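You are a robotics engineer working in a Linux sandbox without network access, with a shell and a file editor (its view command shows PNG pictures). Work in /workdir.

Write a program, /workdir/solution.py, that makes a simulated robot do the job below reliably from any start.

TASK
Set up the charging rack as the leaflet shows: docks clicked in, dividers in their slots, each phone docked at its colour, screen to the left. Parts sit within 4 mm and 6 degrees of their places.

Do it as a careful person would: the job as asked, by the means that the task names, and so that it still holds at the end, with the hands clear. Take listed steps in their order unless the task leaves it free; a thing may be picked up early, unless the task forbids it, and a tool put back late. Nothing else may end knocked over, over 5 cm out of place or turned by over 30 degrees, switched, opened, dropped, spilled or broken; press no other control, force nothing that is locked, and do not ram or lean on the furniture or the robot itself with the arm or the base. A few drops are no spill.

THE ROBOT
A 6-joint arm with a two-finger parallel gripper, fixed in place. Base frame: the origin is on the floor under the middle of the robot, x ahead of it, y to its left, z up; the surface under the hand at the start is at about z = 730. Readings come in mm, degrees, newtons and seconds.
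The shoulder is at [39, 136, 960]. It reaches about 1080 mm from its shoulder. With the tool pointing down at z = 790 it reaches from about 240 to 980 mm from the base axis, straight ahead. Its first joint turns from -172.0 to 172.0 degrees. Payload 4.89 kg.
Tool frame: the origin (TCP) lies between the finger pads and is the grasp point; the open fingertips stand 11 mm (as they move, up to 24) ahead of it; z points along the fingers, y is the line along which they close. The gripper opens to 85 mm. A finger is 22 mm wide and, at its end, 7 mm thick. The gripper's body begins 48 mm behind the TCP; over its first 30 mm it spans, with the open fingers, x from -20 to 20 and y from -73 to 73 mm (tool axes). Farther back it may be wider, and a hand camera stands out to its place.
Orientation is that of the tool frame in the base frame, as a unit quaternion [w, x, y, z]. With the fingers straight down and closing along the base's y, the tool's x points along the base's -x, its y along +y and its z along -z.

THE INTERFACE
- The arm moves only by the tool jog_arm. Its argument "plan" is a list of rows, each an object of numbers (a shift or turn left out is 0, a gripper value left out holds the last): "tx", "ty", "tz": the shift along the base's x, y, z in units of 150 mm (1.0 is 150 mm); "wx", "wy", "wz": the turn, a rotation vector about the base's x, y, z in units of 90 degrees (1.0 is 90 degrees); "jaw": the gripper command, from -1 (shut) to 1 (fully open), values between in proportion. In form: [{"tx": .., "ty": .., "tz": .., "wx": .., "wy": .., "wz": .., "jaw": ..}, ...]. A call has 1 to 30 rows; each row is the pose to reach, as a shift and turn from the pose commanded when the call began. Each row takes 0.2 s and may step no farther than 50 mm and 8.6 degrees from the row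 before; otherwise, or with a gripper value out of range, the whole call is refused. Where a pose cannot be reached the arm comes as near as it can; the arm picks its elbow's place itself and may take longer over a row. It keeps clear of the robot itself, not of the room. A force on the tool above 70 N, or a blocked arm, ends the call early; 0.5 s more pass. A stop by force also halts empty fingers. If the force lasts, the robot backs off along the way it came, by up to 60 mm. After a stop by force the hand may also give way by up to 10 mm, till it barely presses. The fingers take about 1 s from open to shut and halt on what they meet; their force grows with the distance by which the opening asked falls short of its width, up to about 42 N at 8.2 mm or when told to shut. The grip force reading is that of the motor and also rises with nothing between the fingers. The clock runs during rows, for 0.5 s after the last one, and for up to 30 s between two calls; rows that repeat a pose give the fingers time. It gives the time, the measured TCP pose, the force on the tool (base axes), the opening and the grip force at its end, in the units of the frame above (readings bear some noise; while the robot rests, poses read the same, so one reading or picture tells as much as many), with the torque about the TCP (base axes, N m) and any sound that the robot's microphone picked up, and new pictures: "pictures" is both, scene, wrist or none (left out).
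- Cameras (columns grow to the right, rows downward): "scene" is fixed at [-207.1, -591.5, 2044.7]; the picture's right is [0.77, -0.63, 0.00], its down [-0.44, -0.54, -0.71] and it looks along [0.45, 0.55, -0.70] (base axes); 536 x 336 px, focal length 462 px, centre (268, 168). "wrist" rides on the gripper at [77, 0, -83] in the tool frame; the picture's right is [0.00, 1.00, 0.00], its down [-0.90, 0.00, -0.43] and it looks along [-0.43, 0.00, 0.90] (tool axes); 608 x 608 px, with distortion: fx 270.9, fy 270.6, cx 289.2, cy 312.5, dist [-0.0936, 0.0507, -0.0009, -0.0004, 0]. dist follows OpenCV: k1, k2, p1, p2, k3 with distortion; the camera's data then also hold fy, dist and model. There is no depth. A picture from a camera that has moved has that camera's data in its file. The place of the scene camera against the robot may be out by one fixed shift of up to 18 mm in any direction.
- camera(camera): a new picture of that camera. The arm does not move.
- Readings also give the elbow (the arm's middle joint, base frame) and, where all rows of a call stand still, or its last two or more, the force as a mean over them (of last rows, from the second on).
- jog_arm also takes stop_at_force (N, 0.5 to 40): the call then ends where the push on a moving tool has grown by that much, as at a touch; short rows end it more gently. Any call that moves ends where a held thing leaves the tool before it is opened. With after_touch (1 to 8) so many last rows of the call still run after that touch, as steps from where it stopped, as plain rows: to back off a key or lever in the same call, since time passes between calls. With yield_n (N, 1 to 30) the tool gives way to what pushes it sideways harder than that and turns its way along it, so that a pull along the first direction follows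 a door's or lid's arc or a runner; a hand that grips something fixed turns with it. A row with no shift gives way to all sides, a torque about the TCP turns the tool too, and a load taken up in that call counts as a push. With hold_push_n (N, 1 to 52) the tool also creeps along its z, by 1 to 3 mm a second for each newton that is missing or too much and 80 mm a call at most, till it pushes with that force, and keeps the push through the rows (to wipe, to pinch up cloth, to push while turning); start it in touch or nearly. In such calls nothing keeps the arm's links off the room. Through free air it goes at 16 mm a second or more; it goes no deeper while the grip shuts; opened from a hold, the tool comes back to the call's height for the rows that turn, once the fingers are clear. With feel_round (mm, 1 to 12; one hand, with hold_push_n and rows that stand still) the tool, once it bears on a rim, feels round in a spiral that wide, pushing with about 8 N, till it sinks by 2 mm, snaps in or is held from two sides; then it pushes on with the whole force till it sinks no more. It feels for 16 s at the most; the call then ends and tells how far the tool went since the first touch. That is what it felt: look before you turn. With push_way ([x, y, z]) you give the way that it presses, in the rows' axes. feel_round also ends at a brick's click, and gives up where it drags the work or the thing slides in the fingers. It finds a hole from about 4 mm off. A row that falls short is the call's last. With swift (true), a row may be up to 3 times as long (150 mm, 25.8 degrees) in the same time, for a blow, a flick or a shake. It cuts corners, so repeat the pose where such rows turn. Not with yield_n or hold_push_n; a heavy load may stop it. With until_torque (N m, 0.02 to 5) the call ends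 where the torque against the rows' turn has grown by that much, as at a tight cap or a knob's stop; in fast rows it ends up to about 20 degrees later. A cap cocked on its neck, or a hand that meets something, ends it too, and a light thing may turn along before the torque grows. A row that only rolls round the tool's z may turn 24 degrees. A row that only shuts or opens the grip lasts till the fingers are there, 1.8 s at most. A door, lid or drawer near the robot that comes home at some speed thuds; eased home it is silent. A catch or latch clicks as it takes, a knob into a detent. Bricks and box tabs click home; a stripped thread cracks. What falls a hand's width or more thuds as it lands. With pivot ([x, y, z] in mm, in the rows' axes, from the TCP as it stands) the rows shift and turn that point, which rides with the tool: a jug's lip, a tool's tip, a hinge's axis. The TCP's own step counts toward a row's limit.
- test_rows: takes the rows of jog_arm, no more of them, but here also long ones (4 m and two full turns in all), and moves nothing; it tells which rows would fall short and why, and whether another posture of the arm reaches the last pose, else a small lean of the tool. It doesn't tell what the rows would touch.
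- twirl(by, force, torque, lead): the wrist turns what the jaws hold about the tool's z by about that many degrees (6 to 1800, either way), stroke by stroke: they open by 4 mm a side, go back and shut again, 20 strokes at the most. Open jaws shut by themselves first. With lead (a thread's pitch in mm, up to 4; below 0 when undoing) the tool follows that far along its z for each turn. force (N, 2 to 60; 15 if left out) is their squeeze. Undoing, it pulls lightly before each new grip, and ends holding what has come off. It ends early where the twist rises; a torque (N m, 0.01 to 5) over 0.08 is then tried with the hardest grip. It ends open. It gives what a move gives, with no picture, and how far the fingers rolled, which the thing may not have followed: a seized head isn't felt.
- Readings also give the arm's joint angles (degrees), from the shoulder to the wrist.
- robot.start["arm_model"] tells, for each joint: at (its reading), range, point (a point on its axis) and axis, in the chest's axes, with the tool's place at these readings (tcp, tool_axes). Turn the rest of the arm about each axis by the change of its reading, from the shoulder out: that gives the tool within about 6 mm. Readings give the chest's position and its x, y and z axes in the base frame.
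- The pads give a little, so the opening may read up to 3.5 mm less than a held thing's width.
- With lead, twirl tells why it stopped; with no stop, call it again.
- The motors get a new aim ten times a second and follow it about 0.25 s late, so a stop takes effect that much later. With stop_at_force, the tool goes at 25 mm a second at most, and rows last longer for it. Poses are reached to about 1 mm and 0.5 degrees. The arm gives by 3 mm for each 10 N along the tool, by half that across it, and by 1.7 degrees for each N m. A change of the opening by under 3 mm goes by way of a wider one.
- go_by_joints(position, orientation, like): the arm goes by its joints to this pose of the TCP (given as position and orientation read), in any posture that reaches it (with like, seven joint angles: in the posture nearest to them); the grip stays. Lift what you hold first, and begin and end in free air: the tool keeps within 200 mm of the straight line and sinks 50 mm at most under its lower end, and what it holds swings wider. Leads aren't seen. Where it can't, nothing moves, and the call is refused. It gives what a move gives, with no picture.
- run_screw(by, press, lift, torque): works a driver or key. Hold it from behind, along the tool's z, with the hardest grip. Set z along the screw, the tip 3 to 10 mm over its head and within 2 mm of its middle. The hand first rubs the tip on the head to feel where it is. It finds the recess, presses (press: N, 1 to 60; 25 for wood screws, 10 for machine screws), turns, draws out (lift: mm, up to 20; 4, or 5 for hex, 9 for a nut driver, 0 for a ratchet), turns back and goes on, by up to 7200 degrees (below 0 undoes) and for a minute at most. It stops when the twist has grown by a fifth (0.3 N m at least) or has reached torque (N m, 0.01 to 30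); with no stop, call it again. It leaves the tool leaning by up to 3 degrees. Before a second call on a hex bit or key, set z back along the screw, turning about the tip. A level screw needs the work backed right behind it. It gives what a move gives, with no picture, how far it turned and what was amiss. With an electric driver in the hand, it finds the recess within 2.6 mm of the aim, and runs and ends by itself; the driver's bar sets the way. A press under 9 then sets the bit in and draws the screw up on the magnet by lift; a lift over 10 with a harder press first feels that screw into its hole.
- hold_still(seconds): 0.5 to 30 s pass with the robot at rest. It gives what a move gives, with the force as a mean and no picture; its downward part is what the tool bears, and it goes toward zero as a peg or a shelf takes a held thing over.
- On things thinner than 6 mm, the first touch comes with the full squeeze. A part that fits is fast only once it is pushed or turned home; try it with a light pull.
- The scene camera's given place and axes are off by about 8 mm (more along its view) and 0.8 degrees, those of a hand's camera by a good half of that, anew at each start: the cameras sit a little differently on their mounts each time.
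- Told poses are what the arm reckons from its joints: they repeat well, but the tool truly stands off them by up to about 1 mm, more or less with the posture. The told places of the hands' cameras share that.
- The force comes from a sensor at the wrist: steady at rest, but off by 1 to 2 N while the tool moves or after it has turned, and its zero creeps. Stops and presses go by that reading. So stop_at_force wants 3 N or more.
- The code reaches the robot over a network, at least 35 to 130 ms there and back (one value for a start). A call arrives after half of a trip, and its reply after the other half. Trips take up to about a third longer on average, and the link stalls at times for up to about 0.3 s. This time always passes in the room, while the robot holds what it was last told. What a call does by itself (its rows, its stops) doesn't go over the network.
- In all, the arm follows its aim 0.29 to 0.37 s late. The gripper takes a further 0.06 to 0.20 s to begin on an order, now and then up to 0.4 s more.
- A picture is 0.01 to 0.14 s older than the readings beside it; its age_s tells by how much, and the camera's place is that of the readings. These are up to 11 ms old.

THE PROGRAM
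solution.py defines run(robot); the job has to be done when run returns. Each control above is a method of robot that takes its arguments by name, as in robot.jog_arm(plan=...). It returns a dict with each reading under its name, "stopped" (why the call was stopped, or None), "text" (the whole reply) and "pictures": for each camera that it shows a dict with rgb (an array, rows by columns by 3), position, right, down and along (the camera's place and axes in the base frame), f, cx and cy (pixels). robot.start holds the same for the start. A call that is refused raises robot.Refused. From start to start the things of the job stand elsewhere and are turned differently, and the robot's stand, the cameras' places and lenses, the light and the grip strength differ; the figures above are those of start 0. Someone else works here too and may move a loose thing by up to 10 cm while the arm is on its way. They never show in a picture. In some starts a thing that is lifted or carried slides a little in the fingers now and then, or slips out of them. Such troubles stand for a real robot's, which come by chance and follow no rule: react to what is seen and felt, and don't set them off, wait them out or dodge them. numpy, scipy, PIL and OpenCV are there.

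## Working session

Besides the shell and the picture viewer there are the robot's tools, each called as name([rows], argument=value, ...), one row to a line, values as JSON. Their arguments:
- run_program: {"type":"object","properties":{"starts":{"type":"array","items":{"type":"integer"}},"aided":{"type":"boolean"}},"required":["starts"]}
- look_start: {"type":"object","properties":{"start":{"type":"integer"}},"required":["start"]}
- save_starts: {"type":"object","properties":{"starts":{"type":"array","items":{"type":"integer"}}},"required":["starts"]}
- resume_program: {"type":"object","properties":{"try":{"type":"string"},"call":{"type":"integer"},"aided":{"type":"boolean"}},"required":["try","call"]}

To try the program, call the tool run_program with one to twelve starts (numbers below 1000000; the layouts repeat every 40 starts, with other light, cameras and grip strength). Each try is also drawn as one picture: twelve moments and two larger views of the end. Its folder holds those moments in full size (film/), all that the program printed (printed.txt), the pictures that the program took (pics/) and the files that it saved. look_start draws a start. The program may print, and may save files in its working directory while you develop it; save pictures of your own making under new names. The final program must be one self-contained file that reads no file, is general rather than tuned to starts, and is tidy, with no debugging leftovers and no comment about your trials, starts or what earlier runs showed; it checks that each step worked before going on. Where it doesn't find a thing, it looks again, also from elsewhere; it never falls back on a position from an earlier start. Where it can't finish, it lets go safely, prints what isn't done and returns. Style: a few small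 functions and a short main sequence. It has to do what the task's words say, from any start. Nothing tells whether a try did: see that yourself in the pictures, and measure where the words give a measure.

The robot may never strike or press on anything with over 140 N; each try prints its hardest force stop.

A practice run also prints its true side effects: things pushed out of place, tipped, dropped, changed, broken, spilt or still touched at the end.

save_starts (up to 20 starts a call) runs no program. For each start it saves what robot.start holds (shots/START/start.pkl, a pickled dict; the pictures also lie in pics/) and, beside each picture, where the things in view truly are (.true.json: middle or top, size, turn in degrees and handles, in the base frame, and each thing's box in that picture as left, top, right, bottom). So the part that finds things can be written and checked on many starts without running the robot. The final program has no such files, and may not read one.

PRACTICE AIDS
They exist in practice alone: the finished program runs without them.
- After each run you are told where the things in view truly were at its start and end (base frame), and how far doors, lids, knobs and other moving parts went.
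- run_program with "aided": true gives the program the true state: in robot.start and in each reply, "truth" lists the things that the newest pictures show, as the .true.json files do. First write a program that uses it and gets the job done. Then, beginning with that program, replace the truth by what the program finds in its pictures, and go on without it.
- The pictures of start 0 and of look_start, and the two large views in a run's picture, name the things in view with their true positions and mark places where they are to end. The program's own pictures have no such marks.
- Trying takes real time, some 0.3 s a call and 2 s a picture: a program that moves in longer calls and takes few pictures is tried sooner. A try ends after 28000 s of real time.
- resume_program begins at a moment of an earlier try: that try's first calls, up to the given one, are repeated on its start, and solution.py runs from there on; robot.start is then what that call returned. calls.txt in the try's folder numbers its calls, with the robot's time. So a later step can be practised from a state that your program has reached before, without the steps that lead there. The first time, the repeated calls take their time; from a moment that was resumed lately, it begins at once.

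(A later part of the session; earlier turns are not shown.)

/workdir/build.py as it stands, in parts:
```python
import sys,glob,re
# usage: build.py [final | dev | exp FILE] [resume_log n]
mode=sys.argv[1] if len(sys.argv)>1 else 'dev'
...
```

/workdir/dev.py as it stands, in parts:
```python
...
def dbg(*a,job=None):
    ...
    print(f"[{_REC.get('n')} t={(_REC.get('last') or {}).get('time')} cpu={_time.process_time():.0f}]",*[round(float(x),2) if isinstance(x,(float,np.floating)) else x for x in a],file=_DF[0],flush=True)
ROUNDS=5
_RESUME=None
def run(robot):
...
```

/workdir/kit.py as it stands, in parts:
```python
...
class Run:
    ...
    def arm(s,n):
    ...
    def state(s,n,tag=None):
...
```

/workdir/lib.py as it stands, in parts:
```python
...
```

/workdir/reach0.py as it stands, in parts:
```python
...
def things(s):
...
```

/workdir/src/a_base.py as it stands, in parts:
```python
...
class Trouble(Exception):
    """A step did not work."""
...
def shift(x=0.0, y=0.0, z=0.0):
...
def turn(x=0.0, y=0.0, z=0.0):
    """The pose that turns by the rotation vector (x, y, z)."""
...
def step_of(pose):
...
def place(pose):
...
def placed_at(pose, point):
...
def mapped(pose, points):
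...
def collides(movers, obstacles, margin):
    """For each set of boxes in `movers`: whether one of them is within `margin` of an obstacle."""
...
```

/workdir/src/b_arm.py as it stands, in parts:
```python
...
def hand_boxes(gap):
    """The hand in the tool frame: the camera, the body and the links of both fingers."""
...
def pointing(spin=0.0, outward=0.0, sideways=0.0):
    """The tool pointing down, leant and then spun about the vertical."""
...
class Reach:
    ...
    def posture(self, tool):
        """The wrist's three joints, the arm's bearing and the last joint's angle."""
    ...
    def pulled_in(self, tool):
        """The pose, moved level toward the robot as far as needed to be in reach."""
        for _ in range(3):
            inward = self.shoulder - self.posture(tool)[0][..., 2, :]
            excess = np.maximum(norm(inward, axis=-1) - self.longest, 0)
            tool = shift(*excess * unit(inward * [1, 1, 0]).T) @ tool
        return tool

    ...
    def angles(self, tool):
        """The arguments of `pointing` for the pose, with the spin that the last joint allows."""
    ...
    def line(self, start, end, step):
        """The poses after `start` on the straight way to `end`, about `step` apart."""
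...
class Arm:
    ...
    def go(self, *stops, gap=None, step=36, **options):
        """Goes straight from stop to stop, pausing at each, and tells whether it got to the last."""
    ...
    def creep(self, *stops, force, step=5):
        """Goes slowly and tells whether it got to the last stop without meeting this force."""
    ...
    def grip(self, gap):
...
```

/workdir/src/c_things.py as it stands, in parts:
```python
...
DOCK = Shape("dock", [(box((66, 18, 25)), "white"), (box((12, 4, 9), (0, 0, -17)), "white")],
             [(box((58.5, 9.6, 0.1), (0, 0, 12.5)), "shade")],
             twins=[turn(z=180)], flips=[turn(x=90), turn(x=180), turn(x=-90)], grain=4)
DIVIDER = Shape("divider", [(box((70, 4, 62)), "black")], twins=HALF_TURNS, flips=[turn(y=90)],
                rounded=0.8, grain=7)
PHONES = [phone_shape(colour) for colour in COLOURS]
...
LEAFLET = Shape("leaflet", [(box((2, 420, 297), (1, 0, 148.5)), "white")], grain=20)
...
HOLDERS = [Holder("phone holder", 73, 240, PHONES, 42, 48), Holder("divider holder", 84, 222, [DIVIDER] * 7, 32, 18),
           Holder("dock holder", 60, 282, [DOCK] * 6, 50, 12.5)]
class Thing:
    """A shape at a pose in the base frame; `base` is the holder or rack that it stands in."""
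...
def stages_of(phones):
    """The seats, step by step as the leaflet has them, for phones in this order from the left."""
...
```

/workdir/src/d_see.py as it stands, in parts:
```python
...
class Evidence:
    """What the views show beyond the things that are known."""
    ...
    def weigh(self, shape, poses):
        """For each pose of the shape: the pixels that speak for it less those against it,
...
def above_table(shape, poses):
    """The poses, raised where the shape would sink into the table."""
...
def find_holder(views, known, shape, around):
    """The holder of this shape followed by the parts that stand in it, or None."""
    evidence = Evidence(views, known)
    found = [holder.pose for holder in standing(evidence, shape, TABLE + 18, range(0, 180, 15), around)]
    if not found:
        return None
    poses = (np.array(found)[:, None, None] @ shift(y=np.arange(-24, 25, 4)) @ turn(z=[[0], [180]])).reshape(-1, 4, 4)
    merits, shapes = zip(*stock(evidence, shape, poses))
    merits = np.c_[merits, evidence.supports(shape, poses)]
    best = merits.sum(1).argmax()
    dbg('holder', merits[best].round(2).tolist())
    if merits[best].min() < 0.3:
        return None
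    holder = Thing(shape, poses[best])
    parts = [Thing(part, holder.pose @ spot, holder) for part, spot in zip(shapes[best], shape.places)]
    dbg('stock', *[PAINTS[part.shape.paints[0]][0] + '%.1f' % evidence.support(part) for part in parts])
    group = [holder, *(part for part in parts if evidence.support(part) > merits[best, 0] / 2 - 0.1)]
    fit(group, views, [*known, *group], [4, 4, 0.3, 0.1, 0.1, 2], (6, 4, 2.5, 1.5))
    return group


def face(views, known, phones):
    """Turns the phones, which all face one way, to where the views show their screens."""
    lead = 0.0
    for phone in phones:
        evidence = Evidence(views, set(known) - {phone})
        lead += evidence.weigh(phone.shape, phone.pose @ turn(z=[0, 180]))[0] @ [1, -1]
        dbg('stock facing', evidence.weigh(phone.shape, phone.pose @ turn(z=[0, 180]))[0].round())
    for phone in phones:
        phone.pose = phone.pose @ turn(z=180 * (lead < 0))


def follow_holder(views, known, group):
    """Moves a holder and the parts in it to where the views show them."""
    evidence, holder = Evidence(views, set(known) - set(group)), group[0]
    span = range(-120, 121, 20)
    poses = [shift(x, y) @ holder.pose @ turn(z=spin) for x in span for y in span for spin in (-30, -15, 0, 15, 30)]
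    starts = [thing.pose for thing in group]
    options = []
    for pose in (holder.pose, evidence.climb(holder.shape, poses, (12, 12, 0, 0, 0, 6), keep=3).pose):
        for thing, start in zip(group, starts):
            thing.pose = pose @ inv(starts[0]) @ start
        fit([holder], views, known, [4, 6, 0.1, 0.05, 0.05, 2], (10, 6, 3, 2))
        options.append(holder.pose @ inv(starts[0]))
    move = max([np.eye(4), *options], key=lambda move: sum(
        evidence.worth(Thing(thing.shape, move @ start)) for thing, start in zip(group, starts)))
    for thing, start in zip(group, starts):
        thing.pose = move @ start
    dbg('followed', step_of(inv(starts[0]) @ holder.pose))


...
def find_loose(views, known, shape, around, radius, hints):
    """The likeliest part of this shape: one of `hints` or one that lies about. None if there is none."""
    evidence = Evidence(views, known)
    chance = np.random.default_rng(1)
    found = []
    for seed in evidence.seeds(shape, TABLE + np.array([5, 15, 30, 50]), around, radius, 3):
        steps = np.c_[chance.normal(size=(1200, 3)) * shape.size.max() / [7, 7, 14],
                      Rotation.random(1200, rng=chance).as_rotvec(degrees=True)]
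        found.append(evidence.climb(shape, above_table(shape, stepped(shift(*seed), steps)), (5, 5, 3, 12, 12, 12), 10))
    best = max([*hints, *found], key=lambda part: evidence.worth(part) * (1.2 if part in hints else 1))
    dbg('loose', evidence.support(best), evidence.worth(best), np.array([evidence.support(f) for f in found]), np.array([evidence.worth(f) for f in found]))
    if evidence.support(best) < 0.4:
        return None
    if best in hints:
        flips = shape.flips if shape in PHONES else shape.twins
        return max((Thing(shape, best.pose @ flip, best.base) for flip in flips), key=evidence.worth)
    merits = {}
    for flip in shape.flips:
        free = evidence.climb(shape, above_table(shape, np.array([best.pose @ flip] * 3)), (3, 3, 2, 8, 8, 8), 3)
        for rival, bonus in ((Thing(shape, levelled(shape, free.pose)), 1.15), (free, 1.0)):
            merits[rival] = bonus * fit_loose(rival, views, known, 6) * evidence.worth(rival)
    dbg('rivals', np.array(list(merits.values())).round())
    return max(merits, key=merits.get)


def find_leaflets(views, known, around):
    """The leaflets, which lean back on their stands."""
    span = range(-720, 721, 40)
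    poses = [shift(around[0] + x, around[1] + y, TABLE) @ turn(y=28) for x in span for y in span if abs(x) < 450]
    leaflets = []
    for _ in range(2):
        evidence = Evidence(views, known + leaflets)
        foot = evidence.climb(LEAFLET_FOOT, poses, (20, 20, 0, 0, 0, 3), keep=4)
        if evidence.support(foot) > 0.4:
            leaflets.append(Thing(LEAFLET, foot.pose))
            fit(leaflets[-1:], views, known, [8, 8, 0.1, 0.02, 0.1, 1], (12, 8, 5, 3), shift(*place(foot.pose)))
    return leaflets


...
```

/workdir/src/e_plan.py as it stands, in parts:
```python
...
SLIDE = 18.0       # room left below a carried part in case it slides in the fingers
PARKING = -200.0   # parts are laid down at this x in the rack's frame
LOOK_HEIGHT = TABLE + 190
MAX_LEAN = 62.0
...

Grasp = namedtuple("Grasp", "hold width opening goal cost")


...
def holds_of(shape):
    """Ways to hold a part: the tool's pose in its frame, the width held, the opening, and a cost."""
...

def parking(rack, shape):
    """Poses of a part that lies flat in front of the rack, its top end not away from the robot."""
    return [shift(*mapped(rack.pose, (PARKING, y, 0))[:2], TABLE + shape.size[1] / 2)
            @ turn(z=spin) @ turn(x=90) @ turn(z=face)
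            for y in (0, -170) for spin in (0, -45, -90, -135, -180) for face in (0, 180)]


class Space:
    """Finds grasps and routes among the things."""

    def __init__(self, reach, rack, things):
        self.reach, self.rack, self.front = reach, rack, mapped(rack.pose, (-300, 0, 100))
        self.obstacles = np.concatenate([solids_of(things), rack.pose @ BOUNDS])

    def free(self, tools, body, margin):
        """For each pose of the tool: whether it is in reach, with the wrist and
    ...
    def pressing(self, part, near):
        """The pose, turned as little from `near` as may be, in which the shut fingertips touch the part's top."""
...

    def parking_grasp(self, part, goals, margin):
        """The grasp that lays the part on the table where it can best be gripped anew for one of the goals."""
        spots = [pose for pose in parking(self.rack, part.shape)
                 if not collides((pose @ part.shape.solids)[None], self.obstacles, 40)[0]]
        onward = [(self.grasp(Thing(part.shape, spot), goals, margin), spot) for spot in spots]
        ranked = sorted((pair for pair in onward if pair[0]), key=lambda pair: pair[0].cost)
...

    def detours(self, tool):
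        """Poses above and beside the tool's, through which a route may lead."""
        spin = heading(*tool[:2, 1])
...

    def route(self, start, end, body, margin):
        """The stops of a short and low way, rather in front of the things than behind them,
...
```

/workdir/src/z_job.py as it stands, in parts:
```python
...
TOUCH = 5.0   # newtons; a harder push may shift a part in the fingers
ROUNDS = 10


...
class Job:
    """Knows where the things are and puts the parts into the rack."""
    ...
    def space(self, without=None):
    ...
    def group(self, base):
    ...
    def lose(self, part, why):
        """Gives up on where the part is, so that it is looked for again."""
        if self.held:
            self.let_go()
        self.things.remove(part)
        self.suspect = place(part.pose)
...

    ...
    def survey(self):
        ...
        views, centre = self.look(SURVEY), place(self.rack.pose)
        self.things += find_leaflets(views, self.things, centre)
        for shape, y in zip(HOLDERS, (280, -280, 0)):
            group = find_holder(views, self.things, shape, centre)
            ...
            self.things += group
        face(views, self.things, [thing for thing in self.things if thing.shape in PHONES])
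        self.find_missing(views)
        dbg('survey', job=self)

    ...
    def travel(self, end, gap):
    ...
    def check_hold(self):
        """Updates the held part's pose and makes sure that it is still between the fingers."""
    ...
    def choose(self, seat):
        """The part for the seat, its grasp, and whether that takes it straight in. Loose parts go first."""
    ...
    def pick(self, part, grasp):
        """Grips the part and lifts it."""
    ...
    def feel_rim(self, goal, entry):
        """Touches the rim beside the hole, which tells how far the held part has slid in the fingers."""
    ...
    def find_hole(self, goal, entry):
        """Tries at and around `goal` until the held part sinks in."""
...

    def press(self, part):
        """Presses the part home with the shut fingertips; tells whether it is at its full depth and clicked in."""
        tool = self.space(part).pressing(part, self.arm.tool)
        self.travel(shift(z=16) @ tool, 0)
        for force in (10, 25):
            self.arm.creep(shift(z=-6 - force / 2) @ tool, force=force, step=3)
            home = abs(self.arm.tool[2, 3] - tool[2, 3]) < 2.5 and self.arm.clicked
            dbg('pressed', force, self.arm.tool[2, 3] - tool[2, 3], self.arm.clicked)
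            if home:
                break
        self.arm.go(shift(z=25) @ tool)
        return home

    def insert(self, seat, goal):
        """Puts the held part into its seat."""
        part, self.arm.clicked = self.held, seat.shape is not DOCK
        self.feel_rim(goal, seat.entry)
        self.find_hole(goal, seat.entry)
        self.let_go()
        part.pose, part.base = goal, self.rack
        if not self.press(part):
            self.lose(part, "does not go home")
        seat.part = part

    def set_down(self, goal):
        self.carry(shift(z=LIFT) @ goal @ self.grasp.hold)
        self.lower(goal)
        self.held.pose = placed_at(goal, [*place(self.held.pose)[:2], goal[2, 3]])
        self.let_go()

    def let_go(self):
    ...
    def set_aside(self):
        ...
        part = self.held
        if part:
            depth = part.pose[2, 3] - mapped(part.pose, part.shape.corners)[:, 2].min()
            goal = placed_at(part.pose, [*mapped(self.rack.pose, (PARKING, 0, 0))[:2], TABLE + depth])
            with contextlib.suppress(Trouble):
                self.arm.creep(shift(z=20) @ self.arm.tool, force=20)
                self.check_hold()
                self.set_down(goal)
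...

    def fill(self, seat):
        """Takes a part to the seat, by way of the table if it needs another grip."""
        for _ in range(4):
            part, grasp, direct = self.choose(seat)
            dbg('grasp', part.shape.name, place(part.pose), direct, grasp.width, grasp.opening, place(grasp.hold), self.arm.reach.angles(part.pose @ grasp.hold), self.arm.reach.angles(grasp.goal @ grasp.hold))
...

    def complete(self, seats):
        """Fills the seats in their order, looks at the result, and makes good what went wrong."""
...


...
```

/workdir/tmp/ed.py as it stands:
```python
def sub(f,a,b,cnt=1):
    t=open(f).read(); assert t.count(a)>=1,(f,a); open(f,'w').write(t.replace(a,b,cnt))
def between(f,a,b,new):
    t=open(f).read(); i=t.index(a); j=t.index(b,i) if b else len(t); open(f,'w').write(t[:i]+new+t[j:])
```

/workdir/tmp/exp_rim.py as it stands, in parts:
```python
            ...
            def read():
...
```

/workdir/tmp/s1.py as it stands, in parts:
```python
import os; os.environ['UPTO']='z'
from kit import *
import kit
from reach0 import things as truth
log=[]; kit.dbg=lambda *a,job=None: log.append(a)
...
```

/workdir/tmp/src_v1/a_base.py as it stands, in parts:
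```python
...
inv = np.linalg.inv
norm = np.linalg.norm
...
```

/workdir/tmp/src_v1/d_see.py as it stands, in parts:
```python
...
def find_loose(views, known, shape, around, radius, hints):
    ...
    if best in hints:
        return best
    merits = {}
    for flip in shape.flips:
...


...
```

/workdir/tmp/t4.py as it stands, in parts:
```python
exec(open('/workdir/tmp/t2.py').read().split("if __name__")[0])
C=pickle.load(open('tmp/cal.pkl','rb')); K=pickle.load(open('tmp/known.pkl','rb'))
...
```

```bash
cd /workdir && python - <<'E'
import sys; sys.path.insert(0,'/workdir/tmp')
from ed import *
f='src/d_see.py'
sub(f,'merits[best, 0] / 2 - 0.1','0.6 * merits[best, 0]')
between(f,'def face(','def follow_holder(','''def face(views, known, group):
    """Turns the phone holder and its phones, which all face one way, to where the views show the screens."""
    lead = 0.0
    for phone in group[1:]:
        lead += Evidence(views, set(known) - {phone}).weigh(phone.shape, phone.pose @ turn(z=[0, 180]))[0] @ [1, -1]
    dbg('stock facing', lead)
    for thing in group:
        thing.pose = thing.pose @ turn(z=180 * (lead < 0))


''')
between(f,'        flips = shape.flips if shape in PHONES','    merits = {}','        return best\n')
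f='src/z_job.py'
sub(f,'        self.things += find_leaflets(views, self.things, centre)\n','')
sub(f,'        face(views, self.things, [thing for thing in self.things if thing.shape in PHONES])\n','        face(views, self.things, self.group(self.holders[0]))\n        self.things += find_leaflets(views, self.things, centre)\n')
between(f,'    def press(','    def set_down(','''    def press(self, part):
        """Presses the part home with the shut fingertips; gives how much too high it then stands."""
        tool = self.space(part).pressing(part, self.arm.tool)
        self.travel(shift(z=16) @ tool, 0)
        for force in (10, 20):
            self.arm.creep(shift(z=-6 - force / 2) @ tool, force=force, step=3)
            height = self.arm.tool[2, 3] - tool[2, 3]
            dbg('pressed', force, height, self.arm.clicked)
            if height < HOME and self.arm.clicked:
                break
        self.arm.go(shift(z=25) @ tool)
        return height

    def insert(self, seat, goal):
        """Puts the held part into its seat."""
        part, self.arm.clicked = self.held, seat.shape is not DOCK
        self.feel_rim(goal, seat.entry)
        self.find_hole(goal, seat.entry)
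        self.let_go()
        part.pose, part.base = goal, self.rack
        height = self.press(part)
        if abs(height) < HOME and self.arm.clicked:
            seat.part = part
        elif seat.shape in PHONES and abs(height - PLUG) < HOME:
            # It stands on the plug, so it is upside down.
            part.pose = shift(z=height) @ goal @ turn(y=180)
        else:
            self.lose(part, "does not go home")

''')
between(f,'        for _ in range(4):\n            part, grasp','    def complete(','''        for _ in range(6):
            part, grasp, direct = self.choose(seat)
            dbg('grasp', part.shape.name, place(part.pose), direct, grasp.width, grasp.opening, place(grasp.hold), self.arm.reach.angles(part.pose @ grasp.hold), self.arm.reach.angles(grasp.goal @ grasp.hold))
            self.pick(part, grasp)
            if direct:
                self.insert(seat, grasp.goal)
            else:
                self.set_down(grasp.goal)
            if seat.part:
                return
        raise Trouble(f"the {seat.shape.name} cannot be turned the right way")

''')
sub(f,'ROUNDS = 10\n','HOME = 2.5    # a part that stands less than this too high is at its full depth\nPLUG = 6.0    # how far a dock\'s plug goes into the phone\nROUNDS = 10\n')
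t=open('dev.py').read()
t=t.replace('ROUNDS=5\n','''ROUNDS=6
_DROPS=None
if _DROPS:
    ROUNDS=8
    _carry=Job.carry; _DS={}
    def _dropping(self,end):
        if 'rng' not in _DS:
            _DS['rng']=rng=np.random.default_rng(int(abs(self.rack.pose[:3,3].sum()*1000)))
            _DS['plan']={k:set(rng.choice(6,n,replace=False).tolist()) for k,n in zip(('dock','divider','phone'),_DROPS)}
        kind=self.held.shape.name.split()[-1]; k=sum(bool(s.part) for s in self.seats if s.shape.name.endswith(kind))
        if k in _DS['plan'][kind]:
            _DS['plan'][kind].remove(k)
            load = inv(self.arm.tool) @ shift(z=[[0], [-SLIDE / 2], [-SLIDE]]) @ self.held.solids
            stops=self.space(self.held).route(self.arm.tool, end, np.concatenate([hand_boxes(self.arm.gap), *load]), 9)
            poses=[self.arm.tool]; marks=[]
            for s in stops: poses+=list(self.arm.reach.line(poses[-1],s,10)); marks.append(len(poses)-1)
            j=int(np.clip(_DS['rng'].uniform(-0.15,1.05),0,1)*(len(poses)-1))
            self.arm.go(*[poses[m] for m in marks if m<j],poses[j])
            self.arm.grip(self.grasp.width+5); self.arm.grip(self.grasp.width-10)
            dbg('EMULATED DROP',kind,j/len(poses),place(self.arm.tool))
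            self.check_hold()
        _carry(self,end)
    Job.carry=_dropping
''')
open('dev.py','w').write(t)
t=open('build.py').read()
t=t.replace("    t+=d\n","    import os\n    if os.environ.get('DROPS'): d=d.replace('_DROPS=None','_DROPS='+os.environ['DROPS'])\n    t+=d\n")
open('build.py','w').write(t)
E
(./py tmp/s1.py runs/010_start{100,103,113,117,82,85,97} > tmp/o1.txt 2>&1 &) ; ./py tmp/s1.py runs/011_* runs/012_start16{2,6} 2>&1 | tr -d "',()" | sed 's/array//g;s/  */ /g'; sleep 45; cat tmp/o1.txt | tr -d "',()" | sed 's/array//g;s/  */ /g'; python build.py dev
```

```text
011_start120 13 [3.] 6 40s [90] [[805. 231.] [ 818. -248.]] w-0.3 w1.0 w1.0 w1.0 w1.0 w-0.5 2398.7123366477563
011_start126 13 [1.4] 6 23s [90] [[914. 457.] [ 934. -153.]] w1.0 w1.0 w1.0 w1.0 w1.0 w-0.5 3439.1001610132375
011_start139 13 [1.2] 6 38s [90] [[970. 228.] [ 973. -250.]] w-0.4 w1.0 w1.0 w1.0 w1.0 w-0.3 4084.1149651487285
011_start157 13 [1.] 6 43s [90] [[924. 432.] [925. -95.]] w-0.4 w1.0 w0.9 w1.0 w0.4 w-0.3 2182.4360420180465
012_start162 13 [1.4] 6 31s [91] [[913. 249.] [ 924. -248.]] w-0.2 w1.0 w1.0 w1.0 w1.0 w-0.2 3562.0162489335444
012_start166 13 [1.5] 6 25s [90] [[914. 457.] [ 918. -150.]] w-0.5 w1.0 w1.0 w1.0 w1.0 w1.0 3256.3361065466047
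010_start100 13 [1.1] 6 35s [90] [[921. 264.] [ 976. -298.]] w0.9 w0.9 w1.0 w1.0 w1.0 w0.3 7391.612803298809
010_start103 13 [1.3] 6 20s [90] [[955. 336.] [ 974. -167.]] w0.8 w1.0 w1.0 w1.0 w0.9 w0.9 2228.44689961745
010_start113 13 [2.1] 6 41s [90] [[853. 413.] [ 874. -221.]] w-0.3 w1.0 w1.0 w1.0 w-0.2 w1.0 6401.899493682563
010_start117 13 [1.6] 6 45s [90] [[926. 430.] [ 925. -112.]] w0.2 w0.5 w1.0 w1.0 w1.0 w-0.6 7105.624418474321
010_start82 13 [1.1] 6 37s [90] [[913. 248.] [1138. 564.]] w-0.3 w1.0 w1.0 w1.0 w1.0 w-0.0 2929.4165983902894
010_start85 13 [1.1] 6 24s [89] [[821. 385.] [ 823. -156.]] w-0.4 w0.9 w1.0 w1.0 w1.0 w1.0 1937.2134390587635
1380 lines
```

```bash
cd /workdir && python - <<'E'
import sys; sys.path.insert(0,'/workdir/tmp')
from ed import *
sub('src/d_see.py','    for _ in range(2):\n        evidence = Evidence(views, known + leaflets)','    for _ in range(3):\n        evidence = Evidence(views, known + leaflets)')
E
./py tmp/s1.py runs/010_start{82,100} 2>&1 | tr -d "',()" | sed 's/array//g;s/  */ /g' & 
cat > tmp/p2.py <<'E'
import os; os.environ['UPTO']='z'
from kit import *
# pressing poses on all layouts with stored racks + z-closing grasp test
for d in sorted(glob.glob('runs/01[12]_*')):
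    R=Run(d); T=R.state(40)[0]; rack=T[0]; out=[]
    for seat in [s for st in stages_of(PHONES) for s in (st[0],st[-1])]:
        p=Thing(seat.shape,rack.pose@seat.spot); t=Space(R.reach,rack,T).pressing(p,pointing(0)@shift() if 0 else shift(600,200,900)@pointing(-88,30))
        out.append(R.reach.angles(t).round().astype(int).tolist())
    print(d,place(rack.pose).round(),out,place(t).round(1))
R=Run('012_start161'); T=R.state(188)[0]; part=[t for t in T if t.shape is DOCK and not t.base][0]; print(step_of(part.pose))
sp=Space(R.reach,T[0],[t for t in T if t is not part]); goals=[T[0].pose@stages_of(PHONES)[0][5].spot@tw for tw in DOCK.twins]
t0=time.time(); print(sp.grasp(part,goals,2.5),time.time()-t0); g=sp.parking_grasp(part,goals,2.5); print(g.width,g.opening,place(g.hold),R.reach.angles(part.pose@g.hold),R.reach.angles(g.goal@g.hold),time.time()-t0)
print([len(holds_of(s)[0]) for s in (DOCK,DIVIDER,PHONES[0])])
E
./py tmp/p2.py; wait; python build.py dev
```

```text
010_start82 13 [1.1] 6 45s [90] [[913. 248.] [1138. 564.] [ 925. -272.]] w-0.3 w1.0 w1.0 w1.0 w1.0 w-0.0 2929.4165983902894
010_start100 13 [1.1] 6 31s [90] [[921. 264.] [ 976. -298.] [1186. -108.]] w0.9 w0.9 w1.0 w1.0 w1.0 w0.3 7391.612803298809
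1380 linesTraceback (most recent call last):
  File "/workdir/tmp/p2.py", line 7, in <module>
    p=Thing(seat.shape,rack.pose@seat.spot); t=Space(R.reach,rack,T).pressing(p,pointing(0)@shift() if 0 else shift(600,200,900)@pointing(-88,30))
                                               ~~~~~~~~~~~~~~~~~~~~~~~~~~~~~~^^^^^^^^^^^^^^^^^^^^^^^^^^^^^^^^^^^^^^^^^^^^^^^^^^^^^^^^^^^^^^^^^^^^^
  File "SRC", line 933, in pressing
kit.Trouble: the fingertips do not get to the dock
```

```bash
cd /workdir && sed -i 's/T=R.state(40)\[0\]; rack/T=R.state(25 if R.S[1][0]<=25 else R.S[1][0])[0]; rack/' tmp/p2.py && ./py tmp/p2.py 2>&1 | cut -c1-220
```

```text
runs/011_start120 [579. 269. 752.] [[-90, 0, 0], [-90, 0, 0], [-90, 0, 0], [-90, 0, 0], [-90, 0, 0], [-90, 0, 0]] [578.2 144.2 905.6]
runs/011_start126 [680. 370. 752.] [[-90, 0, 0], [-90, 0, 0], [-90, 0, 0], [-90, 0, 0], [-90, 0, 0], [-90, 0, 0]] [679.7 245.3 905.8]
runs/011_start139 [730. 270. 752.] [[-90, 0, 0], [-90, 0, 0], [-90, 0, 0], [-90, 0, 0], [-90, 0, 0], [-90, 0, 0]] [729.8 145.4 905.7]
runs/011_start157 [680. 420. 752.] [[-90, 0, 0], [-90, 0, 0], [-90, 0, 0], [-90, 0, 0], [-90, 0, 0], [-90, 0, 0]] [680.4 295.3 905.8]
runs/012_start161 [580. 220. 751.] [[-90, 0, 0], [-90, 0, 0], [-90, 0, 0], [-90, 0, 0], [-90, 0, 0], [-90, 0, 0]] [580.   94.4 905.4]
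runs/012_start162 [680. 270. 751.] [[-90, 0, 0], [-90, 0, 0], [-90, 0, 0], [-90, 0, 0], [-90, 0, 0], [-90, 0, 0]] [679.8 144.7 905.7]
runs/012_start166 [680. 370. 751.] [[-90, 0, 0], [-90, 0, 0], [-90, 0, 0], [-90, 0, 0], [-90, 0, 0], [-90, 0, 0]] [680.2 245.3 905.3]
runs/012_start179 [731. 270. 752.] [[-90, 0, 0], [-90, 0, 0], [-90, 0, 0], [-90, 0, 0], [-90, 0, 0], [-90, 0, 0]] [731.  144.7 906.6]
[633.59 469.23 738.91 -89.51  10.98 -10.98]
None 1.1357855796813965
Traceback (most recent call last):
  File "/workdir/tmp/p2.py", line 12, in <module>
    t0=time.time(); print(sp.grasp(part,goals,2.5),time.time()-t0); g=sp.parking_grasp(part,goals,2.5); print(g.width,g.opening,place(g.hold),R.reach.angles(part.pose@g.hold),R.reach.angles(g.goal@g.hold),time.time()-t0)
                                                                                                              ^^^^^^^
AttributeError: 'NoneType' object has no attribute 'width'
```

```bash
cd /workdir && cat > tmp/p3.py <<'E'
import os; os.environ['UPTO']='z'
from kit import *
R=Run('012_start161'); T=R.state(188)[0]; part=[t for t in T if t.shape is DOCK and not t.base][0]
for t in T:
    if t.shape is DOCK or t.shape in HOLDERS or t.shape is LEAFLET: print(t.shape.name,step_of(t.pose))
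sp=Space(R.reach,T[0],[t for t in T if t is not part])
for k in (5,):
  goals=[T[0].pose@stages_of(PHONES)[0][k].spot@tw for tw in DOCK.twins]
  for spot in parking(T[0],DOCK)[:10]:
    g=sp.grasp(Thing(DOCK,spot),goals,2.5); g2=sp.grasp(part,[spot],2.5)
    print(step_of(spot),collides((spot@DOCK.solids)[None],sp.obstacles,40)[0],g and (g.width,R.reach.angles(g.goal@g.hold)),g2 and (g2.width,R.reach.angles(g2.goal@g2.hold)))
E
./py tmp/p3.py
```

```text
phone holder [562.23 530.94 748.15   0.01  -0.03  85.26]
dock holder [689.13 213.88 746.86  -0.02  -0.06 169.74]
divider holder [562.94 -71.38 747.59  -0.01   0.   -76.34]
leaflet [809.52 155.96 730.01   0.04  27.99  -0.15]
leaflet [ 820.97 -299.25  730.      1.32   27.98   -5.29]
dock [580.21 143.75 763.41  -0.11  -0.1  179.82]
dock [580.37 193.75 763.47  -0.11  -0.1  179.82]
dock [580.53 243.75 763.52  -0.11  -0.1  179.82]
dock [580.69 293.75 763.58  -0.11  -0.1  179.82]
dock [580.85 343.75 763.64  -0.11  -0.1  179.82]
dock [633.59 469.23 738.91 -89.51  10.98 -10.98]
[380.47 219.4  739.    90.     0.     0.  ] False None None
[ 380.47  219.4   739.      0.   -127.28  127.28] False None (np.float64(66.0), array([-90.,  20.,  -0.]))
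[380.47 219.4  739.    84.92 -35.18 -35.18] False None None
[ 380.47  219.4   739.    -41.77 -100.84  100.84] False None (np.float64(66.0), array([-135.,   20.,   -0.]))
[380.47 219.4  739.    69.28 -69.28 -69.28] False None None
[380.47 219.4  739.   -69.28 -69.28  69.28] False None (np.float64(66.0), array([180.,  20.,  -0.]))
[ 380.47  219.4   739.     41.77 -100.84 -100.84] False None None
[380.47 219.4  739.   -84.92 -35.18  35.18] False None (np.float64(66.0), array([135.,  25.,  -0.]))
[ 380.47  219.4   739.      0.   -127.28 -127.28] False (np.float64(66.0), array([-90.2 ,  34.94,   0.07])) None
[380.47 219.4  739.   -90.    -0.     0.  ] False (np.float64(66.0), array([-90.2 ,  34.94,   0.07])) None
```

```bash
cd /workdir && cat >> tmp/p3.py <<'E'
print('----')
spot=parking(T[0],DOCK)[7]; g2=sp.grasp(part,[spot],2.5)
for k in (9,19):
    spot=parking(T[0],DOCK)[k]; t=spot@g2.hold; j,b,roll=R.reach.posture(t); print(R.reach.angles(t),j,norm(j[2]-R.reach.shoulder),roll,R.reach.shoulder,R.reach.roll_limit, sp.free(t[None],hand_boxes(82),2.5))
for k in (1,3,5):
  t=parking(T[0],DOCK)[k]@sp.grasp(Thing(DOCK,parking(T[0],DOCK)[9]),goals,2.5).hold; j,b,roll=R.reach.posture(t); print(R.reach.angles(t),norm(j[2]-R.reach.shoulder),roll)
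E
./py tmp/p3.py | sed -n '/----/,$p'; python - <<'E'
import sys; sys.path.insert(0,'/workdir')
from reach0 import things
print(sorted({tuple(int(v) for v in t['centre'][:2]) for s in range(40) for t in things(s) if 'rack' in t['name']}))
E
```

```text
----
[90. 25. -0.] [[380.47 108.86 970.71]
 [280.91 116.77 974.4 ]
 [270.29 -16.83 974.4 ]] 211.53317782313053 -95.01400722474091 [ 59.9  -0.1 960.1] 171.0 [False]
[90. 25. -0.] [[ 379.93  -61.14  970.71]
 [ 300.94   -5.65  996.59]
 [ 223.89 -115.31  996.59]] 203.7136714922514 -127.78214139250288 [ 59.9  -0.1 960.1] 171.0 [False]
[-90. -55.  -0.] 205.46538409363154 53.24638671373503
[-135.  -55.   -0.] 123.30740492879393 123.72046266314162
[180. -55.  -0.] 206.31126063298802 -161.4264833462257
[]
```

```bash
cd /workdir && python - <<'E'
import sys; sys.path.insert(0,'/workdir/tmp')
from ed import *
f='src/e_plan.py'
between(f,'PARKING = ','LOOK_HEIGHT =','')
sub(f,'\nGrasp = namedtuple','''# Places in front of the rack, in its frame, where a part may be laid down, and the ways in which it may lie.
PARKING = [(-180, 0), (-180, 170), (-180, -170), (-135, 80), (-135, -80), (-225, 280)]
FLAT = (turn(z=np.arange(0, 360, 45))[:, None] @ turn(x=90) @ turn(z=[0, 180])).reshape(-1, 4, 4)

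Grasp = namedtuple''')
between(f,'def parking(rack','class Space','')
between(f,'    def parking_grasp(','    def detours(','''    def parking(self, shape, turns):
        """Place by place: those poses of the shape, turned in these ways, in which it has room on the table."""
        for x, y in PARKING:
            spots = above_table(shape, shift(*mapped(self.rack.pose, (x, y, 0))[:2]) @ turns)
            yield spots[~collides(spots[:, None] @ shape.solids, self.obstacles, 30)]

    def clearing(self, part):
        """Poses of the part on the table where it has room, turned as it is."""
        return np.concatenate(list(self.parking(part.shape, placed_at(part.pose, 0)[None])))

    def parking_grasp(self, part, goals, margin):
        """The grasp that lays the part down where it can best be gripped anew for one of the goals,
        or at least gets it into the open. None if the part cannot be gripped."""
        if not self.grasp(part, [part.pose], margin):
            return None
        for spots in self.parking(part.shape, FLAT):
            onward = [self.grasp(Thing(part.shape, spot), goals, margin) for spot in spots]
            pairs = [(self.grasp(part, [spot], margin), second) for spot, second in zip(spots, onward) if second]
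            pairs = [(first.cost + second.cost, first) for first, second in pairs if first]
            if pairs:
                return min(pairs, key=lambda pair: pair[0])[1]
        return next(filter(None, (self.grasp(part, [spot], margin) for spot in self.clearing(part))), None)

''')
f='src/z_job.py'
between(f,'        if part:\n            depth','        if self.held:\n            with','''        if part:
            with contextlib.suppress(Trouble, IndexError):
                self.arm.creep(shift(z=20) @ self.arm.tool, force=20)
                self.check_hold()
                self.set_down(self.space(part).clearing(part)[0])
''')
t=open('tmp/p2.py').read(); i=t.index('for d in'); j=t.index("R=Run('012_start161')"); open('tmp/p2.py','w').write(t[:i]+t[j:]+'''
print(step_of(g.goal))
# flat divider / phone for awkward seats
R=Run('012_start162'); T=R.state(348)[0]; S=stages_of(PHONES)
for shape,seat in ((DIVIDER,S[1][3]),(PHONES[2],S[2][2])):
  U=[t for t in T if (t.shape not in PHONES or shape in PHONES) and norm(place(t.pose)-place(T[0].pose@seat.spot))>5]
  if shape is DIVIDER: U=[t for t in U if not(t.shape is DIVIDER and t.pose[1,3]<260)]
  for spin in (0,90,200):
    part=Thing(shape,above_table(shape,shift(520,330,0)@turn(z=spin)@turn(x=90))); sp=Space(R.reach,T[0],U); goals=[T[0].pose@seat.spot@tw for tw in shape.twins]
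    t0=time.time(); g=sp.grasp(part,goals,2.5); d=g is not None; g=g or sp.parking_grasp(part,goals,2.5)
    print(shape.name,spin,d,g.width,g.opening,place(g.hold),R.reach.angles(part.pose@g.hold),R.reach.angles(g.goal@g.hold),step_of(g.goal),round(time.time()-t0))
''')
E
./py tmp/p2.py; python build.py dev
```

```text
[633.59 469.23 738.91 -89.51  10.98 -10.98]
None 1.5909147262573242
66.0 82.0 [ -0.   -11.85  -6.81] [76.01 20.   -0.  ] [135.  20.  -0.] 13.366003274917603
[72688, 105528, 62056]
[400.47 219.34 739.   -84.92 -35.18  35.18]
divider 0 True 70.0 85.0 [ 0.   18.6  31.74] [90. 30.  0.] [-89.98 -59.96  -0.1 ] [ 679.52  269.98  769.61   -0.13   -0.06 -179.94] 1
divider 90 True 70.0 85.0 [  0.    18.6  -31.74] [-0. 30. -0.] [-89.98 -59.96  -0.1 ] [679.52 269.98 769.61 179.96   0.1   -0.13] 1
divider 200 True 70.0 85.0 [  0.    18.6  -31.74] [110.  30.  -0.] [-89.98 -59.96  -0.1 ] [679.52 269.98 769.61 179.96   0.1   -0.13] 1
green phone 0 True 58.0 74.0 [ 0.   15.81 58.58] [-90. -55.  -0.] [-89.91  35.04  -0.09] [679.57 295.01 819.59  -0.04   0.08   0.06] 1
green phone 90 False 58.0 74.0 [ 0.   16.57 36.  ] [-0.  0. -0.] [135.   0.  -0.] [ 499.5   269.77  734.5    41.77 -100.84 -100.84] 6
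green phone 200 True 58.0 74.0 [ 0.   15.81 58.58] [110. -55.  -0.] [-89.91  35.04  -0.09] [679.57 295.01 819.59  -0.04   0.08   0.06] 0
1388 lines
```

```bash
cd /workdir && ls && wc -l src/*.py && cat src/z_job.py
```

```text
ba0.py
build.py
dev.py
exp1.py
exp_head.py
geo0.py
kit.py
lib.py
mont.py
pics
pv.py
py
reach0.py
runs
shots
show.py
solution.py
src
start0
tmp
tr.py
  120 src/a_base.py
  153 src/b_arm.py
   99 src/bb_view.py
  125 src/c_things.py
  329 src/d_see.py
  150 src/e_plan.py
  348 src/z_job.py
 1324 total


# ---------------------------------------------------------------- the job

# Views as target in the rack's frame, distance, and the arguments of `pointing`.
CALIBRATION = [((0, 0, 0), 240, *angles) for angles in
               ((0, 0, 0), (85, 0, 0), (0, 30, 0), (-85, 0, 0), (0, -15, 25), (0, 5, -25))]
SURVEY = [((60, -290, 0), 320, -25, 15), ((140, -60, 0), 320, -10, 20), ((0, 0, 0), 430, 0, 5),
          ((140, 120, 0), 320, 15, 20), ((40, 270, 40), 300, 50, 15)]
# Where a hole is sought, one place after the other: offsets along the pads and across them.
SEARCH = 1.7 * np.array(sorted(itertools.product(range(-3, 4), repeat=2), key=lambda k: k[0] ** 2 + 2 * k[1] ** 2)[:23])
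TOUCH = 5.0   # newtons; a harder push may shift a part in the fingers
HOME = 2.5    # a part that stands less than this too high is at its full depth
PLUG = 6.0    # how far a dock's plug goes into the phone
ROUNDS = 10


def overview(y=280):
    return shift(560, y, TABLE + 350) @ pointing(0, 15)


class Job:
    """Knows where the things are and puts the parts into the rack."""

    def __init__(self, robot):
        self.arm = Arm(robot)
        self.rack = None
        self.things, self.holders, self.stages = [], [], stages_of(PHONES)
        self.held = self.grasp = self.origin = self.suspect = None

    @property
    def seats(self):
        return sum(self.stages, [])

    def space(self, without=None):
        return Space(self.arm.reach, self.rack, [thing for thing in self.things if thing is not without])

    def group(self, base):
        return [base, *(thing for thing in self.things if thing.base is base)]

    def lose(self, part, why):
        """Gives up on where the part is, so that it is looked for again."""
        if self.held:
            self.let_go()
        self.things.remove(part)
        self.suspect = place(part.pose)
        raise Trouble(f"the {part.shape.name} {why}")

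    # Looking

    def locate_rack(self):
        """Finds the rack, calibrates the camera on it and reads its labels."""
        self.arm.go(self.arm.reach.pulled_in(shift(z=max(0, TABLE + 350 - self.arm.tool[2, 3])) @ self.arm.tool))
        for y in (280, 0, 520):
            self.arm.go(overview(y), gap=FULL_GAP)
            first = self.arm.view()
            self.rack = find_rack(first)
            if self.rack:
                break
        else:
            raise Trouble("the rack is not to be seen")
        self.things = [self.rack]
        views = [first, *self.look(CALIBRATION)]
        self.arm.mount = calibrate(self.rack, views, [])
        self.stages = stages_of(read_labels(views, self.rack))
        dbg('labels', [seat.shape.name for seat in self.stages[2]], job=self)

    def look(self, sights):
        """Takes those of the views that the hand can get to."""
        views = []
        for target, distance, *angles in sights:
            tool = self.arm.reach.pulled_in(looking(mapped(self.rack.pose, target), distance, *angles))
            if self.space().free(tool[None], hand_boxes(FULL_GAP), 15)[0]:
                self.travel(tool, FULL_GAP)
                views.append(self.arm.view())
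        return views

    def look_around(self, point):
        target = mapped(inv(self.rack.pose), [*point[:2], TABLE + 20])
        return self.look([(target, 260, *angles) for angles in ((70, 20), (0, 0), (0, 30), (-70, 20))])

    def survey(self):
        """Finds the holders, the leaflets and all the parts."""
        views, centre = self.look(SURVEY), place(self.rack.pose)
        for shape, y in zip(HOLDERS, (280, -280, 0)):
            group = find_holder(views, self.things, shape, centre)
            if not group:
                views += self.look_around(centre + [80, y, 0])
                group = find_holder(views, self.things, shape, centre)
            if not group:
                raise Trouble(f"the {shape.name} is not to be seen")
            self.holders.append(group[0])
            self.things += group
        face(views, self.things, self.group(self.holders[0]))
        self.things += find_leaflets(views, self.things, centre)
        self.find_missing(views)
        dbg('survey', job=self)

    def missing(self):
        return list((Counter(seat.shape for seat in self.seats) - Counter(t.shape for t in self.things)).elements())

    def find_missing(self, views):
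        """Finds the parts whose places are not known, with more views where needed."""
        for further in (None, (150, 200), (150, -200), (-150, 0), (0, 350), (0, -350)):
            if further and self.missing():
                views = views + self.look_around(mapped(self.rack.pose, (*further, 0)))[::2]
            for shape in self.missing():
                holder = next(holder for holder in self.holders if shape in holder.shape.parts)
                around, radius = (place(holder.pose), 280) if self.suspect is None else (self.suspect, 220)
                if further:
                    around, radius = place(self.rack.pose), 500
                hints = [Thing(shape, holder.pose @ spot, holder) for spot in holder.shape.places]
                hints += [Thing(shape, self.rack.pose @ seat.spot, self.rack)
                          for seat in self.seats if seat.shape is shape]
                part = find_loose(views, self.things, shape, around, radius, hints)
                self.things += [part] if part else []
        self.suspect = None

    def review(self):
        """Checks by pictures that every part is where it is thought to be, and finds those that are not."""
        views = self.look(SURVEY)
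        if self.suspect is not None:
            for holder in self.holders:
                follow_holder(views, self.things, self.group(holder))
            views += self.look_around(self.suspect)
        clicked = [seat.part for seat in self.stages[0]]
        for part in [t for t in self.things if t.shape in (DOCK, DIVIDER, *PHONES) and t not in clicked]:
            support = support_of(views, part, self.things)
            dbg('review', part.shape.name, place(part.pose), support)
            if support < (0 if part.base else 0.5):
                self.things.remove(part)
        for seat in self.seats:
            seat.part = seat.part if seat.part in self.things else None
        self.find_missing(views)
        dbg('reviewed', job=self)

    # Moving

    def travel(self, end, gap):
        body = np.concatenate([hand_boxes(self.arm.gap), hand_boxes(gap)[5:]])
        if not self.arm.go(*self.space().route(self.arm.tool, end, body, 18), gap=gap):
            raise Trouble(f"the hand was stopped: {self.arm.stopped}")

    def carry(self, end):
        """Takes the held part along until the tool is at `end`."""
        load = inv(self.arm.tool) @ shift(z=[[0], [-SLIDE / 2], [-SLIDE]]) @ self.held.solids
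        body = np.concatenate([hand_boxes(self.arm.gap), *load])
        arrived = self.arm.go(*self.space(self.held).route(self.arm.tool, end, body, 9))
        self.check_hold()
        if not arrived:
            raise Trouble(f"the hand was stopped: {self.arm.stopped}")

    def check_hold(self):
        """Updates the held part's pose and makes sure that it is still between the fingers."""
        self.held.pose = self.arm.tool @ inv(self.grasp.hold)
        if abs(self.arm.gap - self.grasp.width) > min(4, self.grasp.width / 2) or "left the tool" in self.arm.stopped:
            self.lose(self.held, "is not in the fingers")

    # Handling

    def choose(self, seat):
        """The part for the seat, its grasp, and whether that takes it straight in. Loose parts go first."""
        seated = [other.part for other in self.seats]
        parts = [thing for thing in self.things if thing.shape is seat.shape and thing not in seated]
        parts.sort(key=lambda part: (part.base in self.holders, -part.pose[1, 3]))
        goals = [self.rack.pose @ seat.spot @ twin for twin in seat.shape.twins]
        for part, margin in itertools.product(parts, (2.5, 0.5)):
            direct = self.space(part).grasp(part, goals, margin)
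            grasp = direct or self.space(part).parking_grasp(part, goals, margin)
            if grasp:
                return part, grasp, direct is not None
        raise Trouble(f"no {seat.shape.name} can be grasped" if parts else f"a {seat.shape.name} is not to be seen")

    def confirm(self, part):
        """Corrects the part's pose by a close look."""
        view = self.arm.view()
        dbg('before pick', part.shape.name, step_of(part.pose), job=self)
        if part.base:
            slack, frame = [1.5, 1.5, 0.7, 0.05, 0.05, 0.7], shift(*place(part.pose))
            share = fit(self.group(part.base), [view], self.things, slack, frame=frame)
        else:
            share = fit_loose(part, [view], self.things, 0.7)
        support = support_of([view], part, self.things)
        dbg('at pick', part.shape.name, step_of(part.pose), share, support, job=self)
        if part.base and share < 0.3:
            self.suspect = place(part.pose)
            raise Trouble(f"the {part.base.shape.name} has moved")
        if share < 0.3 or support < 0:
            self.lose(part, "has moved")

    def pick(self, part, grasp):
        """Grips the part and lifts it."""
        self.travel(part.pose @ grasp.hold @ shift(z=-STAND_OFF), grasp.opening)
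        self.confirm(part)
        tool, self.grasp = part.pose @ grasp.hold, grasp
        self.arm.go(tool @ shift(z=20 - STAND_OFF))
        if not self.arm.creep(tool, force=10, step=4) and norm(place(tool) - place(self.arm.tool)) > 3:
            self.back_off()
            self.lose(part, "is not free to grip")
        self.arm.grip(grasp.width - 10)
        between_pads = step_of(inv(tool) @ self.arm.tool) * [1, 0, 1, 0, 1, 0]
        self.held, self.grasp, part.base = part, grasp._replace(hold=grasp.hold @ nudge(between_pads)), None
        dbg('gripped', self.arm.gap, between_pads)
        self.check_hold()
        origin = part.pose
        lifted = self.arm.creep(shift(z=LIFT) @ self.arm.tool, force=20)
        self.check_hold()
        if not lifted:
            self.lower(origin)
            self.lose(part, "is stuck")

    def lower(self, goal, force=TOUCH, step=2):
        """Brings the held part straight down on `goal` until it meets this force; gives how high above it stops."""
        tool = goal @ self.grasp.hold
        self.arm.creep(placed_at(tool, [*place(tool)[:2], self.arm.tool[2, 3] - 1]), shift(z=-9) @ tool,
                       force=force, step=step)
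        self.check_hold()
        dbg('lowered', force, step_of(inv(goal) @ self.held.pose), self.arm.clicked)
        return self.held.pose[2, 3] - goal[2, 3]

    def feel_rim(self, goal, entry):
        """Touches the rim beside the hole, which tells how far the held part has slid in the fingers."""
        beside = shift(y=-7) @ goal
        self.carry(shift(z=LIFT) @ beside @ self.grasp.hold)
        slid = self.lower(shift(z=entry) @ beside)
        self.grasp = self.grasp._replace(hold=inv(shift(z=-slid) @ self.held.pose) @ self.arm.tool)

    def find_hole(self, goal, entry):
        """Tries at and around `goal` until the held part sinks in."""
        across = self.arm.tool[:3, 1]
        for offset in SEARCH @ [np.cross(UP, across), across]:
            aim = shift(*offset) @ goal
            self.arm.creep(shift(z=6) @ self.arm.tool, *shift(z=[entry + 6, entry + 3]) @ aim @ self.grasp.hold,
                           force=2 * TOUCH)
            if self.lower(aim, step=1) < entry - 3:
                self.lower(aim, 1.6 * TOUCH, step=1)
                return
        raise Trouble(f"the {self.held.shape.name} does not go in")

    def press(self, part):
        """Presses the part home with the shut fingertips; gives how much too high it then stands."""
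        tool = self.space(part).pressing(part, self.arm.tool)
        self.travel(shift(z=16) @ tool, 0)
        for force in (10, 20):
            self.arm.creep(shift(z=-6 - force / 2) @ tool, force=force, step=3)
            height = self.arm.tool[2, 3] - tool[2, 3]
            dbg('pressed', force, height, self.arm.clicked)
            if height < HOME and self.arm.clicked:
                break
        self.arm.go(shift(z=25) @ tool)
        return height

    def insert(self, seat, goal):
        """Puts the held part into its seat."""
        part, self.arm.clicked = self.held, seat.shape is not DOCK
        self.feel_rim(goal, seat.entry)
        self.find_hole(goal, seat.entry)
        self.let_go()
        part.pose, part.base = goal, self.rack
        height = self.press(part)
        if abs(height) < HOME and self.arm.clicked:
            seat.part = part
        elif seat.shape in PHONES and abs(height - PLUG) < HOME:
            # It stands on the plug, so it is upside down.
            part.pose = shift(z=height) @ goal @ turn(y=180)
        else:
            self.lose(part, "does not go home")

    def set_down(self, goal):
        self.carry(shift(z=LIFT) @ goal @ self.grasp.hold)
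        self.lower(goal)
        self.held.pose = placed_at(goal, [*place(self.held.pose)[:2], goal[2, 3]])
        self.let_go()

    def let_go(self):
        self.held = None
        self.arm.grip(self.grasp.opening)
        self.back_off()

    def back_off(self):
        self.arm.creep(self.arm.reach.pulled_in(self.arm.tool @ shift(z=-STAND_OFF)), force=30)

    def set_aside(self):
        """Frees the hand after a setback: a part that it still holds goes on the table in front of the rack."""
        part = self.held
        if part:
            with contextlib.suppress(Trouble, IndexError):
                self.arm.creep(shift(z=20) @ self.arm.tool, force=20)
                self.check_hold()
                self.set_down(self.space(part).clearing(part)[0])
        if self.held:
            with contextlib.suppress(Trouble):
                self.lower(placed_at(part.pose, [*place(part.pose)[:2], TABLE]))
                self.let_go()
        if part in self.things:
            self.things.remove(part)
            self.suspect = place(part.pose)

    def fill(self, seat):
        """Takes a part to the seat, by way of the table if it needs another grip."""
        for _ in range(6):
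            part, grasp, direct = self.choose(seat)
            dbg('grasp', part.shape.name, place(part.pose), direct, grasp.width, grasp.opening, place(grasp.hold), self.arm.reach.angles(part.pose @ grasp.hold), self.arm.reach.angles(grasp.goal @ grasp.hold))
            self.pick(part, grasp)
            if direct:
                self.insert(seat, grasp.goal)
            else:
                self.set_down(grasp.goal)
            if seat.part:
                return
        raise Trouble(f"the {seat.shape.name} cannot be turned the right way")

    def complete(self, seats):
        """Fills the seats in their order, looks at the result, and makes good what went wrong."""
        why = "a part does not stay in its place"
        for _ in range(ROUNDS):
            try:
                for seat in seats:
                    if not seat.part:
                        self.fill(seat)
            except Trouble as trouble:
                why = str(trouble)
                dbg('TROUBLE', why)
                print("Looking again:", why)
                self.set_aside()
            self.review()
            if all(seat.part for seat in seats):
                return
        raise Trouble(why)


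def run(robot):
    job = Job(robot)
    try:
        job.locate_rack()
        job.survey()
        seats = []
        for stage in job.stages:
            seats += stage
            job.complete(seats)
        print("The rack is set up.")
    except (Trouble, robot.Refused) as trouble:
        undone = Counter(seat.shape.name for seat in job.seats if not seat.part)
        print(f"Stopped because {trouble}. Not in the rack:", ", ".join(f"{n} x {name}" for name, n in undone.items()))
    with contextlib.suppress(Trouble, robot.Refused):
        job.set_aside()
        if job.rack:
            job.travel(overview(), FULL_GAP)
```

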